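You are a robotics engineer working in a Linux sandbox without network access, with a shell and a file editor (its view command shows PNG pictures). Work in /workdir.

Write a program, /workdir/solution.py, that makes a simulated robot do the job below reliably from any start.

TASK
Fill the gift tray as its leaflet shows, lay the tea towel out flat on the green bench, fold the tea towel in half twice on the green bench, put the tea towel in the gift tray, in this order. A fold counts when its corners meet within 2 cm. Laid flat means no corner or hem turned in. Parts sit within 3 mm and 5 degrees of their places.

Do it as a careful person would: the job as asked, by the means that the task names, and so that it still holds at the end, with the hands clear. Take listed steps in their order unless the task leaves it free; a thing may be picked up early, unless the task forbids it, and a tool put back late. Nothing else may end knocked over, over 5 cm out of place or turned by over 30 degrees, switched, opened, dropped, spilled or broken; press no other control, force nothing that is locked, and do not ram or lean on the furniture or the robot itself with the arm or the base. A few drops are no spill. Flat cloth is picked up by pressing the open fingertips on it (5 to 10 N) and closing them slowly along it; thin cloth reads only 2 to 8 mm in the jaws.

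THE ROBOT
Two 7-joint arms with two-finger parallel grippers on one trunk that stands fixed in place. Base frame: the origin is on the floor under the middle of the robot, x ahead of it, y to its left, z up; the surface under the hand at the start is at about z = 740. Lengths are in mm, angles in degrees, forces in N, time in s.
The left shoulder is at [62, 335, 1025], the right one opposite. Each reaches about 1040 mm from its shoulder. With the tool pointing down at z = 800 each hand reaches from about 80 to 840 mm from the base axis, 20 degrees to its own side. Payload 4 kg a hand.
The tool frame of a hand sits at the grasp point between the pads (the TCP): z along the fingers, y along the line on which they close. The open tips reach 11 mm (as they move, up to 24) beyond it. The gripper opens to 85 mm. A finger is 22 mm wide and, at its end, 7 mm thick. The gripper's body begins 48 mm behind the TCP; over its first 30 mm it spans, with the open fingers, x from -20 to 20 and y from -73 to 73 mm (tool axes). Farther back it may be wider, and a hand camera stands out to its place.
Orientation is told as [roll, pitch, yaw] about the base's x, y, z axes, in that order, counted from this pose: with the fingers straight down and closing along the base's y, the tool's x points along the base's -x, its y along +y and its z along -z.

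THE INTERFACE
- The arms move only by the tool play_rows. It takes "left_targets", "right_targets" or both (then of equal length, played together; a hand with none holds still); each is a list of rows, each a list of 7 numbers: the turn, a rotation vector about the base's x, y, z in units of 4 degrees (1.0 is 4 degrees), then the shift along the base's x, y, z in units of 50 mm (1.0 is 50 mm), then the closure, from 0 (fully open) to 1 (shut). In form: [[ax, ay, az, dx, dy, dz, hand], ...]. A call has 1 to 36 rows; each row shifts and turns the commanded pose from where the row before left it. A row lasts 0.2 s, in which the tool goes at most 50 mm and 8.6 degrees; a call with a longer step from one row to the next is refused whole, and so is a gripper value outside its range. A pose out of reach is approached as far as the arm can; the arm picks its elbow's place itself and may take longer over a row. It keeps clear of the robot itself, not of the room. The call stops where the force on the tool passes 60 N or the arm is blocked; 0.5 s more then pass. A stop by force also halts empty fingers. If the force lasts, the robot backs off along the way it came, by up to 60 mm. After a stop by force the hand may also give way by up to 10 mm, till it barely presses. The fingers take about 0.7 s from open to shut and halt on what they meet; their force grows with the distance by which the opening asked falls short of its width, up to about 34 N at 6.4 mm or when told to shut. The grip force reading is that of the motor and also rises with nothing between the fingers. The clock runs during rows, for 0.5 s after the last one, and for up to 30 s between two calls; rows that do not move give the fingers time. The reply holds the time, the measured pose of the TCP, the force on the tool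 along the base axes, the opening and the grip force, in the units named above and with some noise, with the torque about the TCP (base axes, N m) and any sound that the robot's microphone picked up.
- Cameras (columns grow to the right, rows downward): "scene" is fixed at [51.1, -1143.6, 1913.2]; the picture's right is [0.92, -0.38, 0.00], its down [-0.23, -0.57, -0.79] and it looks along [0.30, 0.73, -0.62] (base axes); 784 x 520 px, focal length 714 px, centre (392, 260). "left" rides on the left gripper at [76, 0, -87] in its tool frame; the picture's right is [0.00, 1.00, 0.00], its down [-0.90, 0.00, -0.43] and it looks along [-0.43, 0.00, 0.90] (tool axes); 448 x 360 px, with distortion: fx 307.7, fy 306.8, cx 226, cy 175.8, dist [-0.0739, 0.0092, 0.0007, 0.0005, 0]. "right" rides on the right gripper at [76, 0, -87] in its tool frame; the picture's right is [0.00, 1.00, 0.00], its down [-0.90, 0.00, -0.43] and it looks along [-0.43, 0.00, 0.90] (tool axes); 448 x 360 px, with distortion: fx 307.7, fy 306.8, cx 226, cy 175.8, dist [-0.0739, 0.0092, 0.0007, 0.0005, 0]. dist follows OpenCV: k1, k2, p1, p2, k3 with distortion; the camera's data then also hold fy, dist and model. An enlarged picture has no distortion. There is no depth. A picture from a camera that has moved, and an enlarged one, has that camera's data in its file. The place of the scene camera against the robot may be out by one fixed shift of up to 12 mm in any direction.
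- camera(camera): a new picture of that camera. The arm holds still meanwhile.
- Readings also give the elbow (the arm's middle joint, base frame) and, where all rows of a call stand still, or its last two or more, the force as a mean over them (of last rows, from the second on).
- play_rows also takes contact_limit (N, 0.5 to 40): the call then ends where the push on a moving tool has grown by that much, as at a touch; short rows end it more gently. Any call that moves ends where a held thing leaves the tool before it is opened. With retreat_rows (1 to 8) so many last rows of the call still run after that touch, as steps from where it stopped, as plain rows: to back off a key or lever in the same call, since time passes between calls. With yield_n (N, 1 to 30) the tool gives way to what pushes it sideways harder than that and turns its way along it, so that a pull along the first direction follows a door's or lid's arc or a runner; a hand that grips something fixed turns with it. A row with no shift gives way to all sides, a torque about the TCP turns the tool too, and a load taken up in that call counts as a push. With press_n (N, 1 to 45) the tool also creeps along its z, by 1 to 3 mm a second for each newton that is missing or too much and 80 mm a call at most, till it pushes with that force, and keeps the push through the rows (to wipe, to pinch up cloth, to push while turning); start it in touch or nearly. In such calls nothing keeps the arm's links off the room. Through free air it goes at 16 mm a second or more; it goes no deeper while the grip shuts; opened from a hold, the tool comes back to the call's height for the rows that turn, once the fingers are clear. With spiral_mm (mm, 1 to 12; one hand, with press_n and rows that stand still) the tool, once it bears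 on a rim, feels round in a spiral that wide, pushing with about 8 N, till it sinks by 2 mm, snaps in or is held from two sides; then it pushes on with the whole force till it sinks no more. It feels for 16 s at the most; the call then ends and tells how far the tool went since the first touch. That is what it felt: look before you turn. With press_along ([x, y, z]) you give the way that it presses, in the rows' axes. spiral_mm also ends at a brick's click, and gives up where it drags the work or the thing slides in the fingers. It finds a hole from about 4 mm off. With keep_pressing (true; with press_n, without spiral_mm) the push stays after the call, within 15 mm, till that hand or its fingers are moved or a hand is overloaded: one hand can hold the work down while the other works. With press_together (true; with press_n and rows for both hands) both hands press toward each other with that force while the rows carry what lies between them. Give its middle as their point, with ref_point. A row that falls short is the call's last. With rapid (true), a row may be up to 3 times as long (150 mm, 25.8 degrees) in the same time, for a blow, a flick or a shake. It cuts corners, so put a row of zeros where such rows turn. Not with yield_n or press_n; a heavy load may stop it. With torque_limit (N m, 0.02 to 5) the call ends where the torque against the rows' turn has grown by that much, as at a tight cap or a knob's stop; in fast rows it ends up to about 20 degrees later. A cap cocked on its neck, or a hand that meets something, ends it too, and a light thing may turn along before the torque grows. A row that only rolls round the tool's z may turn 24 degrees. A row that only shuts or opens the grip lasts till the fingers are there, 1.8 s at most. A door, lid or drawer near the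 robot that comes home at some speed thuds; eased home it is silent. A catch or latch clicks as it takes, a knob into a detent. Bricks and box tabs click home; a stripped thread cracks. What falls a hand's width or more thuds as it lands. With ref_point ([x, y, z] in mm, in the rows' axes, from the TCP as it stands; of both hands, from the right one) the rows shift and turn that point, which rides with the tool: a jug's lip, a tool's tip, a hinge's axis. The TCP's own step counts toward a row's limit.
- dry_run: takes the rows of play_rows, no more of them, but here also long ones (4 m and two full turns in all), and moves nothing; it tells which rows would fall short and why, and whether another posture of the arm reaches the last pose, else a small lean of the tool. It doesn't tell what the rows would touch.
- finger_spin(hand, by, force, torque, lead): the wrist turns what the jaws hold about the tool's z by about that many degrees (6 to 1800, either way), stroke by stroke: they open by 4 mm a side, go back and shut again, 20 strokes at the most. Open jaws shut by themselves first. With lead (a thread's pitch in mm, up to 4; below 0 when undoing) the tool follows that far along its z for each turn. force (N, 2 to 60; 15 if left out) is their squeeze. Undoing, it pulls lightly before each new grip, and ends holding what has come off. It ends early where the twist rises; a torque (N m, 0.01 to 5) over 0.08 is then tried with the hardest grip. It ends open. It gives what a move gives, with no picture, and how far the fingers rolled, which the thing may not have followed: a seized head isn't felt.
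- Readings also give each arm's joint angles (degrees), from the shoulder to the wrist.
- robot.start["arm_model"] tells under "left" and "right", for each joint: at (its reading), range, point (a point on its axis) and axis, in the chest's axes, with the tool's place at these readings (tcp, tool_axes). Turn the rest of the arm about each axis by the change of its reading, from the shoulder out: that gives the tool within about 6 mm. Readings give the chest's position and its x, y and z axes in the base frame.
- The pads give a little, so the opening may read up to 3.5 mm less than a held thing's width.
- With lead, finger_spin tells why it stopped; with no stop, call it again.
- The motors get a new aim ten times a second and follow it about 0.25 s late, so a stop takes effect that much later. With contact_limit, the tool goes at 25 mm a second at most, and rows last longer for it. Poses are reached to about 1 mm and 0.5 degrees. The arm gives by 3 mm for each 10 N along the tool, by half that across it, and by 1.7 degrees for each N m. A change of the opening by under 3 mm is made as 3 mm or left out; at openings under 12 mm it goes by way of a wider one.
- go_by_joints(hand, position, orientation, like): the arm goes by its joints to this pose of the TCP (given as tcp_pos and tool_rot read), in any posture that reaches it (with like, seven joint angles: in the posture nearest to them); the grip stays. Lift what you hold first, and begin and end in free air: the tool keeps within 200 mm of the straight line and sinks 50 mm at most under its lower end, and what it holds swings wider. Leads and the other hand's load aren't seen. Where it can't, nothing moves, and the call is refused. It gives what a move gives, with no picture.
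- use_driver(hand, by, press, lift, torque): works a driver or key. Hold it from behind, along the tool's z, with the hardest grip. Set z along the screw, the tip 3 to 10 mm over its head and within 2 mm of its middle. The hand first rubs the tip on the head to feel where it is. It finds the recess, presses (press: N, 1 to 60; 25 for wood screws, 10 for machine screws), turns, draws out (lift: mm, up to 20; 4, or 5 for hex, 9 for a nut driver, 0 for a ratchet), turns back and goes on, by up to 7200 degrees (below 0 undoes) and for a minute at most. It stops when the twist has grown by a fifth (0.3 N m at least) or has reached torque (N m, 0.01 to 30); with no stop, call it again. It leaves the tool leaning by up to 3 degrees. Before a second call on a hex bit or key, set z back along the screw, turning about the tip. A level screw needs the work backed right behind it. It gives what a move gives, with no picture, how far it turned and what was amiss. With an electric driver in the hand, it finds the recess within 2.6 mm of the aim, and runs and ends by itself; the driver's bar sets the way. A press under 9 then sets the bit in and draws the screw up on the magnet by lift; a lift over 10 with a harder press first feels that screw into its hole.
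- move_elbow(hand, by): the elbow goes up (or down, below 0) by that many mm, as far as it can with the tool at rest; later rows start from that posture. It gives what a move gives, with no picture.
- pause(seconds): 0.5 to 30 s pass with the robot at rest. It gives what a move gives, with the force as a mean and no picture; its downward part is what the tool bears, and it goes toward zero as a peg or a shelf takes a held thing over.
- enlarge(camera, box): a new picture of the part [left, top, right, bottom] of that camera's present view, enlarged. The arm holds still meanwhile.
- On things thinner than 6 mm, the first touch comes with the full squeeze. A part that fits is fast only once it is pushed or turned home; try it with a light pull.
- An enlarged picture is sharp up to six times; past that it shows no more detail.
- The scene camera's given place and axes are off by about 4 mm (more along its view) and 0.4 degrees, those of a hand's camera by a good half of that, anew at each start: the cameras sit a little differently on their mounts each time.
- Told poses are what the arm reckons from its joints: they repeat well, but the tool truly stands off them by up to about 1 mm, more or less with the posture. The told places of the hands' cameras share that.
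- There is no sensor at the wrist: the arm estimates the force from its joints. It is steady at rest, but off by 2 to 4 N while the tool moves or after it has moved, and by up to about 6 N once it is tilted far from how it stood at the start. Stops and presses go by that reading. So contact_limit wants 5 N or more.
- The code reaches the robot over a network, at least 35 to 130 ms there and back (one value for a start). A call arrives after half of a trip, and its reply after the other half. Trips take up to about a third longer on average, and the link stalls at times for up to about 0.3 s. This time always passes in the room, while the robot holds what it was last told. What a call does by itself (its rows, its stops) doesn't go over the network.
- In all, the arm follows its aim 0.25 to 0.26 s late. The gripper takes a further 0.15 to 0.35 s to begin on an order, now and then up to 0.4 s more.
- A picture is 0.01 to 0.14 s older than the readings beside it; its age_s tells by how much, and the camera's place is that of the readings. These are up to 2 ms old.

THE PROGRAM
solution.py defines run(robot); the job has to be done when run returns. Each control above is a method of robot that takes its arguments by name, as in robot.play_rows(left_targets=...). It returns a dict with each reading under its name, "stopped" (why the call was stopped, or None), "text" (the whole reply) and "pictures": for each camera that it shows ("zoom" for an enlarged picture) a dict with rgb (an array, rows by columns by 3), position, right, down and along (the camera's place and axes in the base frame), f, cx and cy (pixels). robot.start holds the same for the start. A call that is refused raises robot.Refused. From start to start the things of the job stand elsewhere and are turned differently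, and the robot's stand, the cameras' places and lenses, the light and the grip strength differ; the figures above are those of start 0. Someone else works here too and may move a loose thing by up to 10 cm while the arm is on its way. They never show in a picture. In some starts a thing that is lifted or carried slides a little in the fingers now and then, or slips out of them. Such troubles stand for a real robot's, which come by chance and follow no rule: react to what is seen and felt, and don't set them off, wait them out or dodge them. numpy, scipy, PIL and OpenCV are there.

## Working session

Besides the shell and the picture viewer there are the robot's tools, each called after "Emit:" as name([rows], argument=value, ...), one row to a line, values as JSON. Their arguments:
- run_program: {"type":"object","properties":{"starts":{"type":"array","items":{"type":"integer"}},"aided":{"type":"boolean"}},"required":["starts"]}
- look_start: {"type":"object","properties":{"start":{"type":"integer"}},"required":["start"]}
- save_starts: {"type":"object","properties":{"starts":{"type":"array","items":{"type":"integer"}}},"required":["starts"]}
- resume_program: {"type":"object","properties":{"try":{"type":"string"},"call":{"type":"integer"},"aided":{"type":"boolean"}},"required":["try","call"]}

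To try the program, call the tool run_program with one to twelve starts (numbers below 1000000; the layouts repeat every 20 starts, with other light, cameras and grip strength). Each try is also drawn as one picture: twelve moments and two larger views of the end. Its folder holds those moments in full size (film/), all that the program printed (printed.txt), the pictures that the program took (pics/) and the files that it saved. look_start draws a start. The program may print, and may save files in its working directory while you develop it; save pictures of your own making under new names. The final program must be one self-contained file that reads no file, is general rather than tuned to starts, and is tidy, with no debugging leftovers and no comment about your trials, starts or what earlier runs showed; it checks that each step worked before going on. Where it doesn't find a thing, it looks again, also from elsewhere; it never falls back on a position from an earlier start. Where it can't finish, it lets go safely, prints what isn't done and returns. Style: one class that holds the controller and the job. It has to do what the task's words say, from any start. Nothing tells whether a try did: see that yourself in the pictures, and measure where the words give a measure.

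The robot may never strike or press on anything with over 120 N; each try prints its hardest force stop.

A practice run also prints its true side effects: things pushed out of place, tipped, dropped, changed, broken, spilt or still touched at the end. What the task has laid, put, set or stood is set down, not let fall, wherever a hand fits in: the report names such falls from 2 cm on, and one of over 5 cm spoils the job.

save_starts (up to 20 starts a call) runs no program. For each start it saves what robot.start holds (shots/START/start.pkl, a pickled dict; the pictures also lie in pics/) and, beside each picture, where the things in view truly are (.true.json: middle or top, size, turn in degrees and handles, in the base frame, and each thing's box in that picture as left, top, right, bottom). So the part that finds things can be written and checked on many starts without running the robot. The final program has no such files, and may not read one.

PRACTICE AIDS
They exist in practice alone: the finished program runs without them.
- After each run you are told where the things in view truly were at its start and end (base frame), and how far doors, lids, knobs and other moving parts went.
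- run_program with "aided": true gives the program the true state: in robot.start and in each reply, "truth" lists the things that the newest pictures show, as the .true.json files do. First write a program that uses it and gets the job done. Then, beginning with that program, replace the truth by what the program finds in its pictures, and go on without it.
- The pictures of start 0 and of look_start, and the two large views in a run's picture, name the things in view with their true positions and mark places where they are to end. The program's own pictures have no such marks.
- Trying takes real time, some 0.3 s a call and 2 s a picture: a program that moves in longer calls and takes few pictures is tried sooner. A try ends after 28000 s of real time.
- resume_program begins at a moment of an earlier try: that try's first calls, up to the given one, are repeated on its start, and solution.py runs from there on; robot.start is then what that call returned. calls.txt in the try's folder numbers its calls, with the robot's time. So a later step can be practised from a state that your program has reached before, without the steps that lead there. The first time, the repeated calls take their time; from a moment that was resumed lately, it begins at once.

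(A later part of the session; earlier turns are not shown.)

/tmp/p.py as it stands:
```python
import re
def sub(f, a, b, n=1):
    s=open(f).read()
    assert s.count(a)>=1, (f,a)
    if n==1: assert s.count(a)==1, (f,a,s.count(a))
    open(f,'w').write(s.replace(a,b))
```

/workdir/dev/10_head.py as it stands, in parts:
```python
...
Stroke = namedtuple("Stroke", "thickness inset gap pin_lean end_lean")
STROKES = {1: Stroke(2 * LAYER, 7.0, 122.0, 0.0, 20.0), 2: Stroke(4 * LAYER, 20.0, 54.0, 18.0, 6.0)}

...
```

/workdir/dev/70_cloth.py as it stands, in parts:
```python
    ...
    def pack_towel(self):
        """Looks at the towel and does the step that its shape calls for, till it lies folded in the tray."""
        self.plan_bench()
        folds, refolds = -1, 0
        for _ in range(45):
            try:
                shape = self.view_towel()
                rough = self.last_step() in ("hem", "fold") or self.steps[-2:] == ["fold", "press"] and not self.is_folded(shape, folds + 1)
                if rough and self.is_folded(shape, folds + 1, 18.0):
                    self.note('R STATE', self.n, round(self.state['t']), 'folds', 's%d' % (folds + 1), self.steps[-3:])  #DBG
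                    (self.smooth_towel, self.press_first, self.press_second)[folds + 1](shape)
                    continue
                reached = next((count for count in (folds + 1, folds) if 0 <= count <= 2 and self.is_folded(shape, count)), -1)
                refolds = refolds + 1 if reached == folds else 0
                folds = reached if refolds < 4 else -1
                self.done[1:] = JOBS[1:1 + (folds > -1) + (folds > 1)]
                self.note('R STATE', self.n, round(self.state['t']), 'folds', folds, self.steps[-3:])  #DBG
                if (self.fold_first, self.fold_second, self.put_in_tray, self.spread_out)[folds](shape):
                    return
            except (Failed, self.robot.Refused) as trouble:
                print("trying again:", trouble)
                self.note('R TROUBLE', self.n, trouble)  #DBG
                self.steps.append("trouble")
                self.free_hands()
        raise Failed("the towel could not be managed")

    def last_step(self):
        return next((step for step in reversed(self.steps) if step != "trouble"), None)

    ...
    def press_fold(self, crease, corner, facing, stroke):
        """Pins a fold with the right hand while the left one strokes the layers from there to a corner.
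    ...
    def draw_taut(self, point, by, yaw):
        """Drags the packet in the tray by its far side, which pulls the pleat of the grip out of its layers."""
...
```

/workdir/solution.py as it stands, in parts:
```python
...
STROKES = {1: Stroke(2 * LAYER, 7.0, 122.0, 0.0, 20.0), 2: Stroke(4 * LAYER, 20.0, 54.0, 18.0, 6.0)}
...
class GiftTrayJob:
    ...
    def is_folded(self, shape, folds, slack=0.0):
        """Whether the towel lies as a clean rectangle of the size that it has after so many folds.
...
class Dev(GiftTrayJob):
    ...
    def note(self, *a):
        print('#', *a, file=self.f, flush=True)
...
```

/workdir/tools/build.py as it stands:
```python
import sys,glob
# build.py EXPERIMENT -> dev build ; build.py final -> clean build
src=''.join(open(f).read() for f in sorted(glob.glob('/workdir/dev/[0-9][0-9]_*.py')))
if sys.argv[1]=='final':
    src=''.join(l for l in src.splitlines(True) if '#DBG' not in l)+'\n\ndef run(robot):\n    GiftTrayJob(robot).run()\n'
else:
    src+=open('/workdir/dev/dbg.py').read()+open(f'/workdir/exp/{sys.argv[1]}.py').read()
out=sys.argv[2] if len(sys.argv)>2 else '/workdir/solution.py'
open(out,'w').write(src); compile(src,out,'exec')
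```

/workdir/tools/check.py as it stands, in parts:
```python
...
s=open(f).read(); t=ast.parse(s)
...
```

```bash
cd /workdir && python3 - <<'E'
exec(open('/tmp/p.py').read())
f='dev/70_cloth.py'
sub(f,'''                rough = self.last_step() in ("hem", "fold") or self.steps[-2:] == ["fold", "press"] and not self.is_folded(shape, folds + 1)
                if rough and self.is_folded(shape, folds + 1, 18.0):
                    self.note('R STATE', self.n, round(self.state['t']), 'folds', 's%d' % (folds + 1), self.steps[-3:])  #DBG
                    (self.smooth_towel, self.press_first, self.press_second)[folds + 1](shape)
                    continue
                reached = next((count for count in (folds + 1, folds) if 0 <= count <= 2 and self.is_folded(shape, count)), -1)
''','''                reached, roughly = (self.count_folds(shape, folds, slack) for slack in (0.0, 18.0))
                if roughly > -1 and (self.last_step() in ("hem", "fold") or self.steps[-2:] == ["fold", "press"] and reached < roughly):
                    self.note('R STATE', self.n, round(self.state['t']), 'folds', 's%d' % roughly, self.steps[-3:])  #DBG
                    (self.smooth_towel, self.press_first, self.press_second)[roughly](shape)
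                    continue
''')
sub(f,'''    def last_step(self):''','''    def count_folds(self, shape, before, slack):
        """The folds that the towel shows: one more than before, as many, or -1 if it has to be spread out."""
        return next((count for count in (before + 1, before) if 0 <= count <= 2 and self.is_folded(shape, count, slack)), -1)

    def last_step(self):''')
E
python3 tools/build.py all && python3 tools/check.py | grep -v 'unused local'; python3 - <<'E'
# offline smoke test of the new steps with a fake robot
import sys,pickle,glob,os,numpy as np
os.makedirs('/tmp/smoke',exist_ok=True); os.chdir('/tmp/smoke'); sys.path.insert(0,'/workdir')
import solution as S
from scipy.spatial.transform import Rotation as R
class Fake:
    class Refused(Exception): pass
    def __init__(s):
        s.start={'t':0}
        for h,p,y in (('left',[450,125,1120],-90),('right',[450,-255,1120],90)):
            s.start.update({h+'_tcp_pos':p,h+'_tool_rot':[0,8,y],h+'_opening':85.,h+'_gripper_force':0,h+'_wrist_force':[0,0,0],h+'_joint angles':[0,0,0,0,0,0,-110],h+'_elbow':[0,0,0]})
        s.s=dict(s.start)
    def play_rows(s,**k):
        for h in S.HANDS:
            for r in k.get(h+'_targets',[]):
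                assert np.linalg.norm(r[3:6])<=1.0001 and np.linalg.norm(r[:3])*4<=8.6,(r)
                s.s[h+'_tcp_pos']=(np.array(s.s[h+'_tcp_pos'])+50*np.array(r[3:6])).round(1).tolist()
                s.s[h+'_tool_rot']=(R.from_rotvec(4*np.array(r[:3]),degrees=True)*R.from_euler('xyz',s.s[h+'_tool_rot'],degrees=True)).as_euler('xyz',degrees=True).round(1).tolist()
        return dict(s.s,stopped=None,text='')
j=S.Dev(Fake())
j.press_fold(np.array([380.,-45]),np.array([380.,105]),0.0,S.STROKES[2]); j.draw_taut(np.array([500.,400]),np.array([38.,0]),90.0)
print(open('log.txt').read()[:2600])
E
```

```text
undefined attrs {'shots', '__dict__'}
unused methods set()
unused attrs {'quick', 'variant'}
unused globals {'json', 'closeup'}
[1 t0]  L p[379.8 81.8 831.1] a[-90 -20 0] F[0 0 0] o85.0 g0 j3=0 j7=-110 ey=0 R p[379.8 -32.7 831.1] a[90 -18 0] F[0 0 0] o85.0 g0 j3=0 j7=-110 ey=0 
[2 t0]  L p[380.0 37.2 805.7] a[-90 -20 0] F[0 0 0] o85.0 g0 j3=0 j7=-110 ey=0 R p[380.0 -32.5 805.9] a[90 -18 0] F[0 0 0] o85.0 g0 j3=0 j7=-110 ey=0 
[3 t0]  L p[380.0 37.2 775.7] a[-90 -20 0] F[0 0 0] o85.0 g0 j3=0 j7=-110 ey=0 R p[380.0 -32.5 775.9] a[90 -18 0] F[0 0 0] o85.0 g0 j3=0 j7=-110 ey=0 
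[4 t0] {'press_n': 18, 'press_along': [0.0, 0.0, -1.0], 'keep_pressing': True} R p[380.0 -32.5 775.9] a[90 -18 0] F[0 0 0] o85.0 g0 j3=0 j7=-110 ey=0 
# R pinned 4 [85.0] [[380, -25, 753]] 
[5 t0] {'press_n': 6, 'press_along': [0.0, 0.0, -1.0]} L p[380.0 37.2 775.7] a[-90 -20 0] F[0 0 0] o85.0 g0 j3=0 j7=-110 ey=0 
[6 t0] {'press_n': 6, 'press_along': [0.0, 0.0, -1.0]} L p[380.0 111.6 777.3] a[-90 -6 0] F[0 0 0] o85.0 g0 j3=0 j7=-110 ey=0 
[7 t0]  L p[380.0 111.6 837.3] a[-90 -6 0] F[0 0 0] o85.0 g0 j3=0 j7=-110 ey=0 R p[380.0 -32.5 835.9] a[90 -18 0] F[0 0 0] o85.0 g0 j3=0 j7=-110 ey=0 
# R lifted 7 [85.0] [[380, 109, 813]] 
[8 t0]  L p[499.6 399.1 837.3] a[91 1 0] F[0 0 0] o85.0 g0 j3=0 j7=-110 ey=0 
[9 t0]  L p[500.0 399.9 781.3] a[90 0 0] F[0 0 0] o85.0 g0 j3=0 j7=-110 ey=0 
[10 t0] {'press_n': 8, 'press_along': [0.0, 0.0, -1.0]} L p[500.0 399.9 781.3] a[90 0 0] F[0 0 0] o85.0 g0 j3=0 j7=-110 ey=0 
[11 t0] {'press_n': 8, 'press_along': [0.0, 0.0, -1.0]} L p[537.8 399.9 781.3] a[90 0 0] F[0 0 0] o85.0 g0 j3=0 j7=-110 ey=0 
[12 t0]  L p[537.8 399.9 851.2] a[90 0 0] F[0 0 0] o85.0 g0 j3=0 j7=-110 ey=0 
# R drawn 12 [85.0] [[538, 400, 827]] 
```

```bash
cd /workdir && sed -i 's/Stroke(4 \* LAYER, 20.0, 54.0/Stroke(4 * LAYER, 20.0, 58.0/' dev/10_head.py && python3 tools/build.py all && cp dev/70_cloth.py old/70_b090.py && cp dev/10_head.py old/10_b090.py
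```

```text
(no output)
```

Emit:
run_program(starts=[144,145,146,148,150,152,154,155,156,160,162,173], aided=true)

```text
start 144: the program ran to its end; ended at 590 s after 425 calls; force stops 0; side effects: none; picture: runs/090_start144/film.png
truly, at the start (base frame, mm): gift tray middle [456.0, 333.0, 755.0], turned -87.0 degrees; candle tin middle [567.0, 114.0, 761.0], turned -103.0 degrees; match jar middle [483.0, 37.0, 769.0], turned -36.0 degrees; beeswax votive middle [295.0, 69.0, 765.0], turned -123.0 degrees; tin lid middle [628.0, 12.0, 746.0], turned -86.0 degrees; jar cork middle [282.0, -17.0, 751.0], turned -81.0 degrees; tea towel middle [407.0, -127.0, 763.0], its own corners [[506.0, -30.0, 757.0], [509.0, -123.0, 741.0], [307.0, -185.0, 741.0], [397.0, -77.0, 764.0]], 20% lying open; green bench top [588.0, -244.0, 740.0], turned -90.0 degrees; gift tray top [454.0, 371.0, 744.0], turned -87.0 degrees; gift tray leaflet middle [821.0, 108.0, 873.0], turned -91.0 degrees
truly, at the end (base frame, mm): gift tray middle [455.0, 334.0, 755.0], turned -87.0 degrees; candle tin middle [542.0, 241.0, 769.0], turned -103.0 degrees; match jar middle [456.0, 238.0, 777.0], turned -35.0 degrees; beeswax votive middle [375.0, 234.0, 773.0], turned -120.0 degrees; tin lid middle [542.0, 241.0, 787.0], turned -86.0 degrees; jar cork middle [456.0, 238.0, 808.0], turned -80.0 degrees; tea towel middle [465.0, 365.0, 750.0], its own corners [[360.0, 415.0, 758.0], [362.0, 423.0, 745.0], [357.0, 422.0, 746.0], [356.0, 417.0, 749.0]], 25% lying open; green bench top [588.0, -244.0, 740.0], turned -90.0 degrees; gift tray top [453.0, 372.0, 744.0], turned -87.0 degrees; yellow t-shirt middle [472.0, -568.0, 775.0], its own corners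 (two of the hem, then the upper outer ends) [[392.0, -564.0, 743.0], [468.0, -546.0, 742.0], [491.0, -667.0, 741.0], [413.0, -496.0, 743.0]], the middle of its top edge [566.0, -621.0, 742.0], 17% lying open; folded yellow t-shirt middle [461.0, -835.0, 771.0], turned -89.0 degrees; folded yellow t-shirt middle [458.0, -831.0, 750.0], turned -91.0 degrees
all done

start 145: the program ran to its end; ended at 775 s after 562 calls; force stops 0; side effects: none; picture: runs/090_start145/film.png
truly, at the start (base frame, mm): gift tray middle [494.0, 339.0, 755.0], turned -90.0 degrees; candle tin middle [576.0, 91.0, 761.0], turned -126.0 degrees; match jar middle [413.0, 147.0, 769.0], turned -83.0 degrees; beeswax votive middle [321.0, 18.0, 765.0], turned 176.0 degrees; tin lid middle [437.0, 70.0, 746.0], turned 3.0 degrees; jar cork middle [612.0, 3.0, 751.0], turned -109.0 degrees; tea towel middle [428.0, -133.0, 760.0], its own corners [[508.0, 2.0, 750.0], [534.0, -90.0, 741.0], [348.0, -255.0, 741.0], [469.0, -86.0, 783.0]], 26% lying open; green bench top [588.0, -244.0, 740.0], turned -90.0 degrees; gift tray top [494.0, 377.0, 744.0], turned -90.0 degrees; gift tray leaflet middle [778.0, 116.0, 873.0], turned -89.0 degrees
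truly, at the end (base frame, mm): gift tray middle [494.0, 341.0, 755.0], turned -90.0 degrees; candle tin middle [577.0, 246.0, 769.0], turned -127.0 degrees; match jar middle [491.0, 245.0, 777.0], turned -83.0 degrees; beeswax votive middle [410.0, 245.0, 773.0], turned 172.0 degrees; tin lid middle [577.0, 246.0, 787.0], turned 3.0 degrees; jar cork middle [491.0, 245.0, 808.0], turned -109.0 degrees; tea towel middle [551.0, 390.0, 760.0], its own corners [[543.0, 285.0, 757.0], [417.0, 395.0, 775.0], [402.0, 419.0, 748.0], [555.0, 382.0, 745.0]], 23% lying open; green bench top [588.0, -244.0, 740.0], turned -90.0 degrees; gift tray top [494.0, 379.0, 744.0], turned -90.0 degrees; yellow t-shirt middle [472.0, -568.0, 775.0], its own corners (two of the hem, then the upper outer ends) [[392.0, -564.0, 743.0], [468.0, -546.0, 742.0], [490.0, -667.0, 741.0], [412.0, -496.0, 743.0]], the middle of its top edge [565.0, -621.0, 742.0], 17% lying open; folded yellow t-shirt middle [460.0, -835.0, 771.0], turned -89.0 degrees; gift tray leaflet middle [778.0, 116.0, 873.0], turned -89.0 degrees; folded yellow t-shirt middle [457.0, -832.0, 750.0], turned -91.0 degrees
trying again: the towel is not in the fingers
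all done

start 146: the program ran to its end; ended at 722 s after 395 calls; force stops 0; side effects: none; picture: runs/090_start146/film.png
truly, at the start (base frame, mm): gift tray middle [483.0, 320.0, 755.0], turned -85.0 degrees; candle tin middle [591.0, 49.0, 761.0], turned -110.0 degrees; match jar middle [376.0, 60.0, 769.0], turned 0.0 degrees; beeswax votive middle [265.0, 100.0, 765.0], turned 170.0 degrees; tin lid middle [439.0, 62.0, 746.0], turned 94.0 degrees; jar cork middle [290.0, 9.0, 751.0], turned -112.0 degrees; tea towel middle [414.0, -135.0, 766.0], its own corners [[496.0, -41.0, 750.0], [515.0, -110.0, 741.0], [384.0, -215.0, 842.0], [444.0, -44.0, 763.0]], 18% lying open; green bench top [588.0, -244.0, 740.0], turned -90.0 degrees; gift tray top [480.0, 358.0, 744.0], turned -85.0 degrees; gift tray leaflet middle [791.0, 151.0, 873.0], turned -101.0 degrees
truly, at the end (base frame, mm): gift tray middle [482.0, 321.0, 755.0], turned -85.0 degrees; candle tin middle [571.0, 233.0, 769.0], turned -110.0 degrees; match jar middle [487.0, 226.0, 777.0], turned 1.0 degrees; beeswax votive middle [406.0, 219.0, 773.0], turned 169.0 degrees; tin lid middle [571.0, 233.0, 787.0], turned 145.0 degrees; jar cork middle [487.0, 226.0, 808.0], turned -101.0 degrees; tea towel middle [493.0, -142.0, 746.0], its own corners [[370.0, -94.0, 743.0], [553.0, 82.0, 760.0], [341.0, -234.0, 741.0], [577.0, -384.0, 744.0]], 52% lying open; green bench top [588.0, -244.0, 740.0], turned -90.0 degrees; gift tray top [479.0, 359.0, 744.0], turned -85.0 degrees; yellow t-shirt middle [472.0, -568.0, 775.0], its own corners (two of the hem, then the upper outer ends) [[392.0, -564.0, 743.0], [468.0, -546.0, 742.0], [490.0, -667.0, 741.0], [412.0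, -496.0, 743.0]], the middle of its top edge [565.0, -621.0, 742.0], 17% lying open; gift tray leaflet middle [791.0, 151.0, 873.0], turned -101.0 degrees
trying again: the towel is not in the fingers
trying again: the towel is not in the fingers
trying again: the towel is not in the fingers

start 148: the program ran to its end; ended at 671 s after 447 calls; force stops 0; side effects: none; picture: runs/090_start148/film.png
truly, at the start (base frame, mm): gift tray middle [436.0, 319.0, 755.0], turned -93.0 degrees; candle tin middle [612.0, 30.0, 761.0], turned -88.0 degrees; match jar middle [582.0, 121.0, 769.0], turned -2.0 degrees; beeswax votive middle [309.0, 121.0, 765.0], turned 165.0 degrees; tin lid middle [456.0, 44.0, 746.0], turned 126.0 degrees; jar cork middle [359.0, 38.0, 751.0], turned -76.0 degrees; tea towel middle [415.0, -133.0, 770.0], its own corners [[549.0, -86.0, 764.0], [508.0, -152.0, 746.0], [321.0, -150.0, 741.0], [475.0, -88.0, 780.0]], 17% lying open; green bench top [588.0, -244.0, 740.0], turned -90.0 degrees; gift tray top [438.0, 357.0, 744.0], turned -93.0 degrees; gift tray leaflet middle [805.0, 118.0, 873.0], turned -82.0 degrees
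truly, at the end (base frame, mm): gift tray middle [437.0, 319.0, 755.0], turned -93.0 degrees; candle tin middle [515.0, 219.0, 769.0], turned -89.0 degrees; match jar middle [429.0, 223.0, 777.0], turned -2.0 degrees; beeswax votive middle [349.0, 228.0, 773.0], turned 165.0 degrees; tin lid middle [515.0, 219.0, 787.0], turned 125.0 degrees; jar cork middle [429.0, 223.0, 808.0], turned -77.0 degrees; tea towel middle [454.0, 339.0, 751.0], its own corners [[359.0, 397.0, 745.0], [364.0, 389.0, 768.0], [376.0, 401.0, 747.0], [359.0, 399.0, 748.0]], 24% lying open; green bench top [588.0, -244.0, 740.0], turned -90.0 degrees; gift tray top [439.0, 357.0, 744.0], turned -93.0 degrees; yellow t-shirt middle [472.0, -568.0, 775.0], its own corners (two of the hem, then the upper outer ends) [[392.0, -564.0, 743.0], [468.0, -546.0, 742.0], [490.0, -667.0, 741.0], [412.0, -496.0, 743.0]], the middle of its top edge [565.0, -621.0, 742.0], 17% lying open; folded yellow t-shirt middle [460.0, -835.0, 771.0], turned -89.0 degrees; folded yellow t-shirt middle [457.0, -832.0, 750.0], turned -91.0 degrees
all done

start 150: the program ran to its end; ended at 739 s after 444 calls; force stops 0; side effects: none; picture: runs/090_start150/film.png
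truly, at the start (base frame, mm): gift tray middle [440.0, 377.0, 755.0], turned -84.0 degrees; candle tin middle [565.0, 161.0, 761.0], turned -110.0 degrees; match jar middle [378.0, 136.0, 769.0], turned -160.0 degrees; beeswax votive middle [278.0, 87.0, 765.0], turned -14.0 degrees; tin lid middle [458.0, 104.0, 746.0], turned 39.0 degrees; jar cork middle [653.0, -22.0, 751.0], turned 147.0 degrees; tea towel middle [394.0, -97.0, 761.0], its own corners [[474.0, 30.0, 754.0], [484.0, -66.0, 748.0], [305.0, -224.0, 741.0], [430.0, -50.0, 785.0]], 23% lying open; green bench top [588.0, -194.0, 740.0], turned -90.0 degrees; gift tray top [436.0, 415.0, 744.0], turned -84.0 degrees; gift tray leaflet middle [777.0, 240.0, 873.0], turned -86.0 degrees
truly, at the end (base frame, mm): gift tray middle [439.0, 379.0, 755.0], turned -84.0 degrees; candle tin middle [531.0, 292.0, 769.0], turned -110.0 degrees; match jar middle [446.0, 283.0, 777.0], turned -160.0 degrees; beeswax votive middle [365.0, 276.0, 773.0], turned -14.0 degrees; tin lid middle [531.0, 292.0, 787.0], turned 9.0 degrees; jar cork middle [446.0, 283.0, 808.0], turned 147.0 degrees; tea towel middle [492.0, -100.0, 746.0], its own corners [[563.0, -356.0, 744.0], [331.0, -215.0, 741.0], [573.0, 137.0, 741.0], [381.0, 20.0, 741.0]], 52% lying open; green bench top [588.0, -194.0, 740.0], turned -90.0 degrees; gift tray top [435.0, 417.0, 744.0], turned -84.0 degrees; yellow t-shirt middle [473.0, -519.0, 774.0], its own corners (two of the hem, then the upper outer ends) [[392.0, -514.0, 743.0], [468.0, -496.0, 742.0], [490.0, -617.0, 741.0], [412.0, -446.0, 743.0]], the middle of its top edge [565.0, -571.0, 742.0], 17% lying open; gift tray leaflet middle [777.0, 240.0, 873.0], turned -86.0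 degrees
trying again: the towel's end does not lie on the bench

start 152: the program ran to its end; ended at 552 s after 384 calls; force stops 1, the hardest at 60 N; side effects: none; picture: runs/090_start152/film.png
truly, at the start (base frame, mm): gift tray middle [364.0, 383.0, 755.0], turned -92.0 degrees; candle tin middle [512.0, 107.0, 761.0], turned -126.0 degrees; match jar middle [602.0, 252.0, 769.0], turned 137.0 degrees; beeswax votive middle [301.0, 95.0, 765.0], turned -114.0 degrees; tin lid middle [422.0, 170.0, 746.0], turned -173.0 degrees; jar cork middle [346.0, 194.0, 751.0], turned -130.0 degrees; tea towel middle [342.0, -106.0, 762.0], its own corners [[491.0, -60.0, 756.0], [449.0, -136.0, 743.0], [226.0, -151.0, 741.0], [354.0, -105.0, 822.0]], 23% lying open; green bench top [538.0, -194.0, 740.0], turned -90.0 degrees; gift tray top [366.0, 421.0, 744.0], turned -92.0 degrees; gift tray leaflet middle [759.0, 214.0, 873.0], turned -85.0 degrees
truly, at the end (base frame, mm): gift tray middle [365.0, 384.0, 755.0], turned -92.0 degrees; candle tin middle [443.0, 286.0, 769.0], turned -126.0 degrees; match jar middle [358.0, 288.0, 777.0], turned 137.0 degrees; beeswax votive middle [278.0, 292.0, 773.0], turned -114.0 degrees; tin lid middle [443.0, 286.0, 787.0], turned 177.0 degrees; jar cork middle [358.0, 288.0, 808.0], turned -130.0 degrees; tea towel middle [373.0, 418.0, 750.0], its own corners [[273.0, 470.0, 771.0], [326.0, 448.0, 745.0], [290.0, 476.0, 745.0], [279.0, 482.0, 756.0]], 26% lying open; green bench top [538.0, -194.0, 740.0], turned -90.0 degrees; gift tray top [366.0, 422.0, 744.0], turned -92.0 degrees; yellow t-shirt middle [422.0, -518.0, 775.0], its own corners (two of the hem, then the upper outer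 ends) [[342.0, -514.0, 743.0], [418.0, -496.0, 742.0], [440.0, -617.0, 741.0], [362.0, -446.0, 743.0]], the middle of its top edge [515.0, -571.0, 742.0], 17% lying open; folded yellow t-shirt middle [410.0, -785.0, 771.0], turned -89.0 degrees; folded yellow t-shirt middle [407.0, -782.0, 750.0], turned -91.0 degrees
all done

start 154: the program ran to its end; ended at 758 s after 419 calls; force stops 0; side effects: none; picture: runs/090_start154/film.png
truly, at the start (base frame, mm): gift tray middle [483.0, 298.0, 755.0], turned -88.0 degrees; candle tin middle [565.0, 18.0, 761.0], turned -106.0 degrees; match jar middle [448.0, 36.0, 769.0], turned 113.0 degrees; beeswax votive middle [303.0, 103.0, 765.0], turned -168.0 degrees; tin lid middle [545.0, 105.0, 746.0], turned -95.0 degrees; jar cork middle [327.0, 26.0, 751.0], turned 106.0 degrees; tea towel middle [387.0, -158.0, 762.0], its own corners [[510.0, -76.0, 757.0], [495.0, -150.0, 741.0], [270.0, -210.0, 741.0], [441.0, -121.0, 787.0]], 22% lying open; green bench top [588.0, -244.0, 740.0], turned -90.0 degrees; gift tray top [482.0, 336.0, 744.0], turned -88.0 degrees; gift tray leaflet middle [775.0, 168.0, 873.0], turned -81.0 degrees
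truly, at the end (base frame, mm): gift tray middle [482.0, 298.0, 755.0], turned -88.0 degrees; candle tin middle [568.0, 205.0, 769.0], turned -107.0 degrees; match jar middle [482.0, 203.0, 777.0], turned 112.0 degrees; beeswax votive middle [401.0, 199.0, 773.0], turned -169.0 degrees; tin lid middle [568.0, 205.0, 787.0], turned -95.0 degrees; jar cork middle [482.0, 203.0, 808.0], turned 104.0 degrees; tea towel middle [476.0, -139.0, 743.0], its own corners [[596.0, -337.0, 765.0], [394.0, -368.0, 741.0], [304.0, 58.0, 745.0], [593.0, 73.0, 752.0]], 87% lying open; green bench top [588.0, -244.0, 740.0], turned -90.0 degrees; gift tray top [480.0, 336.0, 744.0], turned -88.0 degrees; gift tray leaflet middle [775.0, 168.0, 873.0], turned -81.0 degrees
trying again: the towel was moved
trying again: the towel was moved

start 155: the program ran to its end; ended at 761 s after 481 calls; force stops 0; side effects: none; picture: runs/090_start155/film.png
truly, at the start (base frame, mm): gift tray middle [434.0, 314.0, 755.0], turned 101.0 degrees; candle tin middle [572.0, 99.0, 761.0], turned -81.0 degrees; match jar middle [446.0, 41.0, 769.0], turned -162.0 degrees; beeswax votive middle [301.0, 22.0, 765.0], turned 96.0 degrees; tin lid middle [499.0, 106.0, 746.0], turned -90.0 degrees; jar cork middle [580.0, 12.0, 751.0], turned -104.0 degrees; tea towel middle [395.0, -114.0, 760.0], its own corners [[536.0, -52.0, 747.0], [487.0, -127.0, 741.0], [266.0, -145.0, 741.0], [388.0, -49.0, 749.0]], 26% lying open; green bench top [588.0, -244.0, 740.0], turned -90.0 degrees; gift tray top [441.0, 276.0, 744.0], turned 101.0 degrees; gift tray leaflet middle [777.0, 209.0, 873.0], turned -76.0 degrees
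truly, at the end (base frame, mm): gift tray middle [474.0, 304.0, 755.0], turned 108.0 degrees; beeswax votive middle [523.0, 422.0, 773.0], turned 102.0 degrees; jar cork middle [448.0, 397.0, 808.0], turned -93.0 degrees; tea towel middle [545.0, -170.0, 761.0], its own corners [[486.0, -262.0, 741.0], [467.0, -121.0, 741.0], [481.0, -121.0, 741.0], [540.0, -165.0, 752.0]], 19% lying open; green bench top [588.0, -244.0, 740.0], turned -90.0 degrees; yellow t-shirt middle [472.0, -568.0, 775.0], its own corners (two of the hem, then the upper outer ends) [[392.0, -564.0, 743.0], [468.0, -546.0, 742.0], [490.0, -667.0, 741.0], [412.0, -496.0, 743.0]], the middle of its top edge [565.0, -621.0, 742.0], 17% lying open; folded yellow t-shirt middle [460.0, -835.0, 771.0], turned -89.0 degrees; gift tray leaflet middle [777.0, 209.0, 873.0], turned -76.0 degrees; folded yellow t-shirt middle [457.0, -832.0, 750.0], turned -91.0 degrees
trying again: the towel is not in the fingers
trying again: the towel is not in the fingers
trying again: the towel's end does not lie on the bench
trying again: the towel's end does not lie on the bench
trying again: the towel's end does not lie on the bench

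start 156: the program ran to its end; ended at 910 s after 618 calls; force stops 0; side effects: none; picture: runs/090_start156/film.png
truly, at the start (base frame, mm): gift tray middle [448.0, 368.0, 755.0], turned -90.0 degrees; candle tin middle [642.0, 125.0, 761.0], turned -73.0 degrees; match jar middle [376.0, 83.0, 769.0], turned -100.0 degrees; beeswax votive middle [369.0, 148.0, 765.0], turned 167.0 degrees; tin lid middle [529.0, 117.0, 746.0], turned -114.0 degrees; jar cork middle [446.0, 108.0, 751.0], turned -145.0 degrees; tea towel middle [497.0, -27.0, 765.0], its own corners [[635.0, 15.0, 754.0], [591.0, -73.0, 741.0], [401.0, -47.0, 749.0], [559.0, 26.0, 774.0]], 20% lying open; green bench top [638.0, -194.0, 740.0], turned -90.0 degrees; gift tray top [448.0, 406.0, 744.0], turned -90.0 degrees; gift tray leaflet middle [828.0, 145.0, 873.0], turned -78.0 degrees
truly, at the end (base frame, mm): gift tray middle [447.0, 369.0, 755.0], turned -90.0 degrees; candle tin middle [529.0, 274.0, 769.0], turned -74.0 degrees; match jar middle [444.0, 273.0, 777.0], turned -100.0 degrees; beeswax votive middle [363.0, 274.0, 773.0], turned 167.0 degrees; tin lid middle [529.0, 274.0, 788.0], turned -94.0 degrees; jar cork middle [444.0, 273.0, 808.0], turned -134.0 degrees; tea towel middle [468.0, 389.0, 751.0], its own corners [[376.0, 460.0, 747.0], [377.0, 455.0, 746.0], [406.0, 457.0, 755.0], [373.0, 455.0, 752.0]], 25% lying open; green bench top [638.0, -194.0, 740.0], turned -90.0 degrees; gift tray top [447.0, 407.0, 744.0], turned -90.0 degrees; yellow t-shirt middle [522.0, -518.0, 775.0], its own corners (two of the hem, then the upper outer ends) [[442.0, -514.0, 743.0], [518.0, -496.0, 742.0], [541.0, -617.0, 741.0], [463.0, -446.0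, 743.0]], the middle of its top edge [616.0, -571.0, 742.0], 17% lying open; folded yellow t-shirt middle [511.0, -785.0, 771.0], turned -89.0 degrees; folded yellow t-shirt middle [508.0, -781.0, 750.0], turned -91.0 degrees
all done

start 160: the program ran to its end; ended at 537 s after 385 calls; force stops 0; side effects: none; picture: runs/090_start160/film.png
truly, at the start (base frame, mm): gift tray middle [436.0, 373.0, 755.0], turned -92.0 degrees; candle tin middle [603.0, 113.0, 761.0], turned -79.0 degrees; match jar middle [356.0, 89.0, 769.0], turned 130.0 degrees; beeswax votive middle [308.0, 178.0, 765.0], turned 158.0 degrees; tin lid middle [488.0, 142.0, 746.0], turned 108.0 degrees; jar cork middle [391.0, 176.0, 751.0], turned -174.0 degrees; tea towel middle [435.0, -54.0, 763.0], its own corners [[561.0, 17.0, 753.0], [537.0, -62.0, 741.0], [348.0, -102.0, 741.0], [433.0, 23.0, 751.0]], 20% lying open; green bench top [588.0, -194.0, 740.0], turned -90.0 degrees; gift tray top [437.0, 411.0, 744.0], turned -92.0 degrees; gift tray leaflet middle [773.0, 224.0, 873.0], turned -82.0 degrees; yellow t-shirt middle [472.0, -518.0, 775.0], its own corners (two of the hem, then the upper outer ends) [[392.0, -514.0, 743.0], [468.0, -496.0, 742.0], [490.0, -617.0, 741.0], [412.0, -446.0, 743.0]], the middle of its top edge [565.0, -571.0, 742.0], 17% lying open
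truly, at the end (base frame, mm): gift tray middle [437.0, 373.0, 755.0], turned -92.0 degrees; candle tin middle [516.0, 275.0, 769.0], turned -78.0 degrees; match jar middle [430.0, 277.0, 777.0], turned 130.0 degrees; beeswax votive middle [350.0, 281.0, 773.0], turned 158.0 degrees; tin lid middle [516.0, 275.0, 787.0], turned 108.0 degrees; jar cork middle [430.0, 277.0, 808.0], turned -174.0 degrees; tea towel middle [452.0, 415.0, 750.0], its own corners [[345.0, 462.0, 766.0], [373.0, 459.0, 745.0], [350.0, 462.0, 745.0], [344.0, 465.0, 758.0]], 25% lying open; green bench top [588.0, -194.0, 740.0], turned -90.0 degrees; gift tray top [438.0, 411.0, 744.0], turned -92.0 degrees; yellow t-shirt middle [472.0, -518.0, 775.0], its own corners (two of the hem, then the upper outer ends) [[392.0, -514.0, 743.0], [468.0, -496.0, 742.0], [490.0, -617.0, 741.0], [412.0, -446.0, 743.0]], the middle of its top edge [565.0, -571.0, 742.0], 17% lying open; folded yellow t-shirt middle [460.0, -785.0, 771.0], turned -89.0 degrees; folded yellow t-shirt middle [457.0, -782.0, 750.0], turned -91.0 degrees; gift tray leaflet middle [773.0, 224.0, 873.0], turned -82.0 degrees
all done

start 162: the program ran to its end; ended at 798 s after 526 calls; force stops 0; side effects: none; picture: runs/090_start162/film.png
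truly, at the start (base frame, mm): gift tray middle [418.0, 330.0, 755.0], turned -91.0 degrees; candle tin middle [558.0, -13.0, 761.0], turned -100.0 degrees; match jar middle [445.0, 133.0, 769.0], turned -34.0 degrees; beeswax votive middle [265.0, 122.0, 765.0], turned 132.0 degrees; tin lid middle [430.0, 39.0, 746.0], turned -7.0 degrees; jar cork middle [348.0, 101.0, 751.0], turned -144.0 degrees; tea towel middle [378.0, -157.0, 763.0], its own corners [[499.0, -80.0, 760.0], [477.0, -181.0, 741.0], [275.0, -191.0, 741.0], [400.0, -77.0, 741.0]], 22% lying open; green bench top [538.0, -244.0, 740.0], turned -90.0 degrees; gift tray top [419.0, 368.0, 744.0], turned -91.0 degrees; gift tray leaflet middle [732.0, 211.0, 873.0], turned -90.0 degrees
truly, at the end (base frame, mm): gift tray middle [418.0, 330.0, 755.0], turned -91.0 degrees; candle tin middle [499.0, 233.0, 769.0], turned -100.0 degrees; match jar middle [413.0, 234.0, 777.0], turned -41.0 degrees; beeswax votive middle [333.0, 237.0, 773.0], turned 132.0 degrees; tin lid middle [499.0, 233.0, 787.0], turned -7.0 degrees; jar cork middle [413.0, 234.0, 808.0], turned -144.0 degrees; tea towel middle [447.0, -133.0, 742.0], its own corners [[545.0, 82.0, 751.0], [313.0, 85.0, 745.0], [305.0, -350.0, 741.0], [552.0, -316.0, 757.0]], 87% lying open; green bench top [538.0, -244.0, 740.0], turned -90.0 degrees; gift tray top [419.0, 368.0, 744.0], turned -91.0 degrees; gift tray leaflet middle [732.0, 211.0, 873.0], turned -90.0 degrees; yellow t-shirt middle [422.0, -568.0, 775.0], its own corners (two of the hem, then the upper outer ends) [[342.0, -564.0, 743.0], [418.0, -546.0, 742.0], [440.0, -667.0, 741.0], [362.0, -496.0, 743.0]], the middle of its top edge [515.0, -621.0, 742.0], 17%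 lying open
trying again: there is no room for the fingers
trying again: there is no room for the fingers
trying again: there is no room for the fingers
trying again: there is no room for the fingers

start 173: the program ran to its end; ended at 706 s after 448 calls; force stops 0; side effects: none; picture: runs/090_start173/film.png
truly, at the start (base frame, mm): gift tray middle [491.0, 321.0, 755.0], turned 93.0 degrees; candle tin middle [649.0, 114.0, 761.0], turned -92.0 degrees; match jar middle [442.0, 52.0, 769.0], turned -8.0 degrees; beeswax votive middle [535.0, 83.0, 765.0], turned -106.0 degrees; tin lid middle [633.0, -72.0, 746.0], turned 35.0 degrees; jar cork middle [337.0, 114.0, 751.0], turned -110.0 degrees; tea towel middle [485.0, -139.0, 760.0], its own corners [[587.0, -34.0, 759.0], [582.0, -112.0, 741.0], [376.0, -218.0, 741.0], [457.0, -72.0, 745.0]], 20% lying open; green bench top [638.0, -244.0, 740.0], turned -90.0 degrees; gift tray top [493.0, 283.0, 744.0], turned 93.0 degrees; yellow t-shirt middle [522.0, -569.0, 775.0], its own corners (two of the hem, then the upper outer ends) [[442.0, -564.0, 743.0], [518.0, -546.0, 742.0], [540.0, -667.0, 741.0], [462.0, -496.0, 743.0]], the middle of its top edge [615.0, -621.0, 742.0], 17% lying open
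truly, at the end (base frame, mm): gift tray middle [492.0, 324.0, 755.0], turned 93.0 degrees; candle tin middle [405.0, 415.0, 769.0], turned -91.0 degrees; match jar middle [491.0, 420.0, 777.0], turned -8.0 degrees; beeswax votive middle [570.0, 425.0, 773.0], turned -108.0 degrees; tin lid middle [405.0, 415.0, 787.0], turned 105.0 degrees; jar cork middle [491.0, 420.0, 808.0], turned -111.0 degrees; tea towel middle [520.0, 278.0, 750.0], its own corners [[428.0, 338.0, 745.0], [415.0, 325.0, 750.0], [413.0, 338.0, 751.0], [412.0, 337.0, 745.0]], 25% lying open; green bench top [638.0, -244.0, 740.0], turned -90.0 degrees; gift tray top [494.0, 286.0, 744.0], turned 93.0 degrees; yellow t-shirt middle [522.0, -568.0, 775.0], its own corners (two of the hem, then the upper outer ends) [[442.0, -564.0, 743.0], [518.0, -546.0, 742.0], [540.0, -667.0, 741.0], [462.0, -496.0, 743.0]], the middle of its top edge [615.0, -621.0, 742.0], 17% lying open; gift tray leaflet middle [851.0, 159.0, 873.0], turned -82.0 degrees; folded yellow t-shirt middle [510.0, -835.0, 771.0], turned -89.0 degrees; folded yellow t-shirt middle [507.0, -832.0, 750.0], turned -91.0 degrees
all done
```

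```bash
cd /workdir; python3 tools/seq.py 090 | cut -c1-200
```

```text
090_start144 
  [034 0.2 [94,142,119,211,253,123]] f-1: P[3.2] t250 P[4.1] t270 P[3.2] t349 P[2.8] S458
  [042 0.58 [269,284,418,408,509,187]] f-1: way 0 near P[4.3,2.0] S384
  [047 0.97 [289,286,431,412,517,503]] fs0:
  [050 1.0 [291,291,426,429,523,511]] f0: P[2.8,2.0] S257
  [063 0.51 [290,282,15,2,291,281]] fs1:
  [068 0.52 [298,287,15,7,295,290]] f1: P[14.0,7.6]
  [081 0.26 [23,7,16,5,22,10]] fs2:
  [086 0.25 [17,8,11,4,18,9]] f2: P[9.7] real time 2576 END [094 0.25 [15,6,10,5,14,9]]
090_start145 
  [032 0.26 [96,212,102,249,303,77]] f-1: P[2.7] t316 P[3.0] S458
  [036 0.56 [273,245,391,420,513,195]] f-1: way 0 near P[3.4,2.3] S381
  [041 0.97 [295,268,421,419,523,487]] fs0:
  [047 0.99 [290,283,415,431,524,497]] f-1: way 0 near P[2.3,2.3] S382
  [052 0.91 [258,296,420,351,517,424]] f-1: way 0 near P[1.9,3.4] S355
  [057 0.83 [221,223,421,381,481,434]] f-1: way 0 near P[2.3,2.7] S383
  [062 0.96 [287,293,407,429,519,499]] fs0:
  [068 0.98 [287,296,426,424,524,507]] f0: P[0.0,1.9] !in the fingers
  [076 0.98 [289,290,420,431,521,508]] fs0:
  [082 0.99 [291,291,431,426,519,517]] f0: P[2.3,2.7] S258
  [095 0.52 [292,282,23,7,286,288]] fs1:
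  [100 0.5 [295,288,7,7,291,292]] f1: P[14.1,6.5]
  [113 0.26 [46,12,6,38,12,45]] fs2:
  [118 0.26 [42,11,6,34,11,41]] f2: P[15.6] real time 2902 END [126 0.23 [168,157,98,39,195,142]]
090_start146 
  [032 0.18 [72,198,54,196,226,99]] f-1: P[3.2] t201 P[2.4] t187 (again) P[3.2] t208 P[2.0] t180 (again) P[4.0] t294 P[12.0] S461
  [044 0.57 [197,282,420,380,229,455]] f-1: way 0 near P[0.0,1.6] !in the fingers
  [049 0.56 [200,265,411,387,235,452]] f-1: way 0 near P[0.0,2.0] !in the fingers
  [054 0.55 [196,244,410,392,247,459]] f-1: way 0 near P[0.0,2.4] !in the fingers
  [059 0.54 [195,235,417,394,256,463]] f-1: P[2.4] t289 P[12.4] t280 P[2.8] t304 P[3.2] t299 P[2.4] S458 real time 3141 END [067 0.23 [251,239,251,294,99,415]]
090_start148 
  [032 0.17 [80,171,76,187,238,80]] f-1: P[3.3] t213 P[3.9] t241 P[10.8] t306 (again) P[4.5] S455
  [040 0.55 [251,186,372,370,210,440]] f-1: way 0 near P[2.1,1.5] S386
  [045 0.79 [194,219,417,394,471,437]] f-1: way 0 near P[2.7,2.7] S383
  [050 0.97 [288,281,408,430,515,498]] fs0:
  [053 1.0 [294,282,422,429,521,506]] f0: P[2.1,2.1] S254
  [066 0.52 [295,271,32,33,274,294]] fs1:
  [071 0.51 [298,288,14,14,288,299]] f1: (again) (again) P[3.3,6.3]
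  [084 0.27 [29,2,6,27,8,28]] fs2:
  [089 0.25 [41,2,4,37,6,39]] f2: P[15.3] real time 2923 END [097 0.24 [25,17,4,27,18,23]]
090_start150 
  [032 0.23 [97,219,96,239,305,67]] f-1: P[1.9] t304 P[2.5] t342 P[3.1] S458
  [038 0.6 [275,262,423,430,516,213]] f-1: way 0 near P[3.7,1.9] S385
  [043 0.82 [232,221,433,413,502,456]] f-1: way 0 near P[1.9,1.9] S385
  [048 0.98 [288,280,410,425,520,489]] fs0:
  [051 1.0 [292,285,425,423,528,498]] f0: P[1.6,1.9] S259
  [064 0.51 [289,282,19,10,285,286]] fs1:
  [069 0.51 [288,279,12,21,280,286]] fs1:
  [074 0.51 [291,278,9,19,283,286]] f-1: P[2.8] t112 P[4.3] !on the bench
  [079 0.17 [99,88,71,49,55,110]] f-1: (again) P[2.5] t239 P[1.9] t322 P[2.5] S459 real time 3327 END [083 0.25 [242,183,333,303,443,148]]
090_start152 
  [033 0.23 [88,158,159,224,281,127]] f-1: P[2.4] t316 P[3.5] S461
  [037 0.59 [286,231,416,383,470,200]] f-1: way 0 near P[12.5,2.4] S368
  [042 0.99 [292,284,434,397,504,507]] fs0:
  [045 1.0 [291,290,429,428,523,513]] f0: (again) P[1.9,1.9] S254
  [058 0.5 [291,270,16,15,284,277]] fs1:
  [063 0.51 [296,285,12,15,296,285]] f1: P[4.0,6.4]
  [076 0.26 [35,9,23,15,27,19]] fs2:
  [081 0.27 [33,9,21,14,25,19]] f2: P[8.0] real time 2207 END [089 0.26 [63,17,20,46,32,59]]
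090_start154 
  [032 0.22 [77,198,88,233,275,77]] f-1: P[2.8] t237 P[8.0] t176 P[3.2] t171 P[2.4] t287 P[3.2] S456
  [042 0.58 [229,226,410,347,441,212]] f-1: way 0 near !towel was moved
  [044 0.58 [229,226,410,347,441,212]] f-1: way 0 near !towel was moved
  [046 0.58 [229,226,410,347,441,212]] f-1: way 0 near (again) P[1.6,4.0] S377
  [054 0.64 [233,293,421,396,511,201]] f-1: P[2.4] t266 P[3.2] t301 P[2.4] t330 P[2.4] S458
  [062 0.6 [267,275,420,417,503,202]] f-1: way 0 near P[2.4,2.8] S376
  [067 0.5 [244,283,412,262,488,199]] f-1: way 0 far P[2.4,3.2] S379 real time 3102 END [067 0.5 [244,283,412,262,488,199]]
090_start155 
  [033 0.26 [90,155,148,222,286,126]] f-1: P[2.6] t321 P[3.3] S459
  [037 0.59 [264,272,410,405,483,194]] f-1: way 0 near P[3.3,2.3] S361
  [042 0.88 [290,229,431,413,513,476]] f-1: way 0 near P[3.3,2.3] S385
  [047 0.96 [290,289,418,428,521,504]] fs0:
  [050 1.0 [293,294,432,424,525,513]] f0: (again) P[2.3,2.3] S257
  [063 0.51 [290,268,18,22,274,284]] fs1:
  [068 0.51 [292,283,4,13,281,294]] f1: P[3.6,6.9]
  [081 0.27 [16,3,4,17,6,15]] fs2:
  [086 0.26 [27,4,4,24,4,25]] f2: P[32.3] !in the fingers
  [089 0.25 [69,2,4,70,5,69]] f-1: P[0.0] !in the fingers
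  [091 0.25 [57,6,15,71,16,68]] f-1: (again) P[5.0] !on the bench
  [094 0.15 [124,45,78,33,122,57]] f-1: P[5.0] !on the bench
  [097 0.25 [199,37,160,18,184,44]] f-1: P[3.6] !on the bench real time 3055 END [099 0.15 [171,39,150,24,156,58]]
090_start156 
  [032 0.2 [99,176,79,192,242,109]] f-1: P[2.5] t313 P[2.8] S457
  [036 0.59 [277,278,411,418,519,183]] f-1: way 0 near P[2.0,2.0] S382
  [041 0.87 [234,282,434,411,521,465]] f-1: way 0 near P[2.0,2.0] S384
  [046 0.98 [286,291,423,431,521,510]] fs0:
  [049 0.99 [293,295,430,426,528,511]] f0: P[1.7,2.5] S257
  [062 0.51 [296,281,18,17,282,295]] fs1:
  [067 0.5 [297,275,11,32,271,301]] f1: (again) (again) P[2.8,5.6]
  [080 0.26 [90,90,10,22,89,92]] fs2:
  [085 0.26 [105,80,10,28,79,106]] fs2:
  [090 0.26 [108,20,10,109,27,114]] f-1: P[2.0] t320 P[2.8] S460
  [094 0.6 [282,263,417,429,498,212]] f-1: way 0 near P[1.7,2.5] S382
  [099 0.95 [275,276,435,416,528,485]] fs0:
  [102 0.97 [279,289,431,420,531,491]] f0: P[1.7,2.5] S253
  [115 0.51 [273,292,17,27,279,287]] fs1:
  [120 0.49 [269,295,15,30,284,281]] f1: (again) P[3.1,5.6]
  [133 0.27 [12,25,24,13,9,21]] fs2:
  [138 0.27 [4,30,25,14,11,24]] f2: P[7.6] real time 3501 END [146 0.25 [5,33,8,30,31,7]]
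090_start160 
  [032 0.2 [83,151,128,193,244,135]] f-1: P[2.3] t327 P[2.3] S459
  [036 0.49 [248,248,393,406,498,197]] f-1: way 0 near P[2.0,2.0] S383
  [041 0.96 [293,285,431,417,523,503]] fs0:
  [044 0.99 [295,291,430,430,526,515]] f0: P[2.3,2.3] S257
  [057 0.5 [295,290,19,5,295,290]] fs1:
  [062 0.52 [296,293,9,5,301,288]] f1: P[8.1,6.1]
  [075 0.25 [20,9,14,6,21,10]] fs2:
  [080 0.26 [14,6,7,7,11,9]] f2: P[10.7] real time 2242 END [088 0.25 [35,15,9,23,22,32]]
090_start162 
  [033 0.22 [105,169,101,202,251,129]] f-1: P[2.0] t307 P[3.3] S458
  [037 0.59 [287,272,417,413,498,189]] f-1: way 0 near P[2.0,2.4] S369
  [042 0.87 [228,279,428,414,514,465]] f-1: way 0 near !for the fingers
  [045 0.87 [228,279,428,414,514,465]] f-1: way 0 near !for the fingers
  [048 0.87 [228,279,428,414,514,465]] f-1: way 0 near P[2.0,3.3] S385
  [053 1.0 [284,292,428,428,529,503]] fs0:
  [056 0.99 [285,290,423,431,527,503]] f0: P[2.9,2.0] S256
  [069 0.49 [295,279,29,11,294,281]] fs1:
  [074 0.52 [297,262,25,47,275,281]] fs1:
  [079 0.51 [295,270,16,47,277,287]] f-1: P[2.4] t308 P[2.9] S459
  [083 0.55 [259,242,347,402,504,165]] f-1: way 0 near P[2.4,2.4] S373
  [088 0.98 [295,271,414,404,512,481]] fs0:
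  [091 1.0 [297,276,410,426,520,493]] f-1: way 0 near !for the fingers
  [094 1.0 [297,276,410,426,520,493]] fs0:
  [100 0.98 [289,273,411,425,521,485]] f-1: way 0 near (again) P[2.0,2.4] S385
  [105 0.89 [253,255,395,431,501,468]] f-1: way 0 near !for the fingers
  [108 0.89 [253,255,395,431,501,468]] f-1: way 0 near P[10.8,2.9] S386 real time 3055 END [108 0.89 [253,255,395,431,501,468]]
090_start173 
  [032 0.2 [80,167,136,232,281,131]] f-1: (again) P[3.7] t234 (again) P[3.7] t208 P[3.3] t329 P[4.1] S460
  [040 0.57 [249,165,397,429,496,274]] f-1: way 0 near (again) P[3.7,1.9] S385
  [045 0.86 [228,222,428,422,491,471]] f-1: way 0 near P[8.1,2.2] S386
  [050 0.96 [283,296,415,429,520,504]] fs0:
  [053 1.0 [294,294,435,425,529,514]] f0: (again) P[3.0,1.5] S257
  [066 0.49 [295,280,15,19,282,294]] fs1:
  [071 0.51 [298,275,11,26,278,294]] f1: P[3.3,3.7]
  [084 0.26 [25,15,5,21,17,21]] fs2:
  [089 0.26 [23,6,3,20,8,22]] f2: P[7.8] real time 2929 END [097 0.25 [19,6,16,13,16,13]]
```

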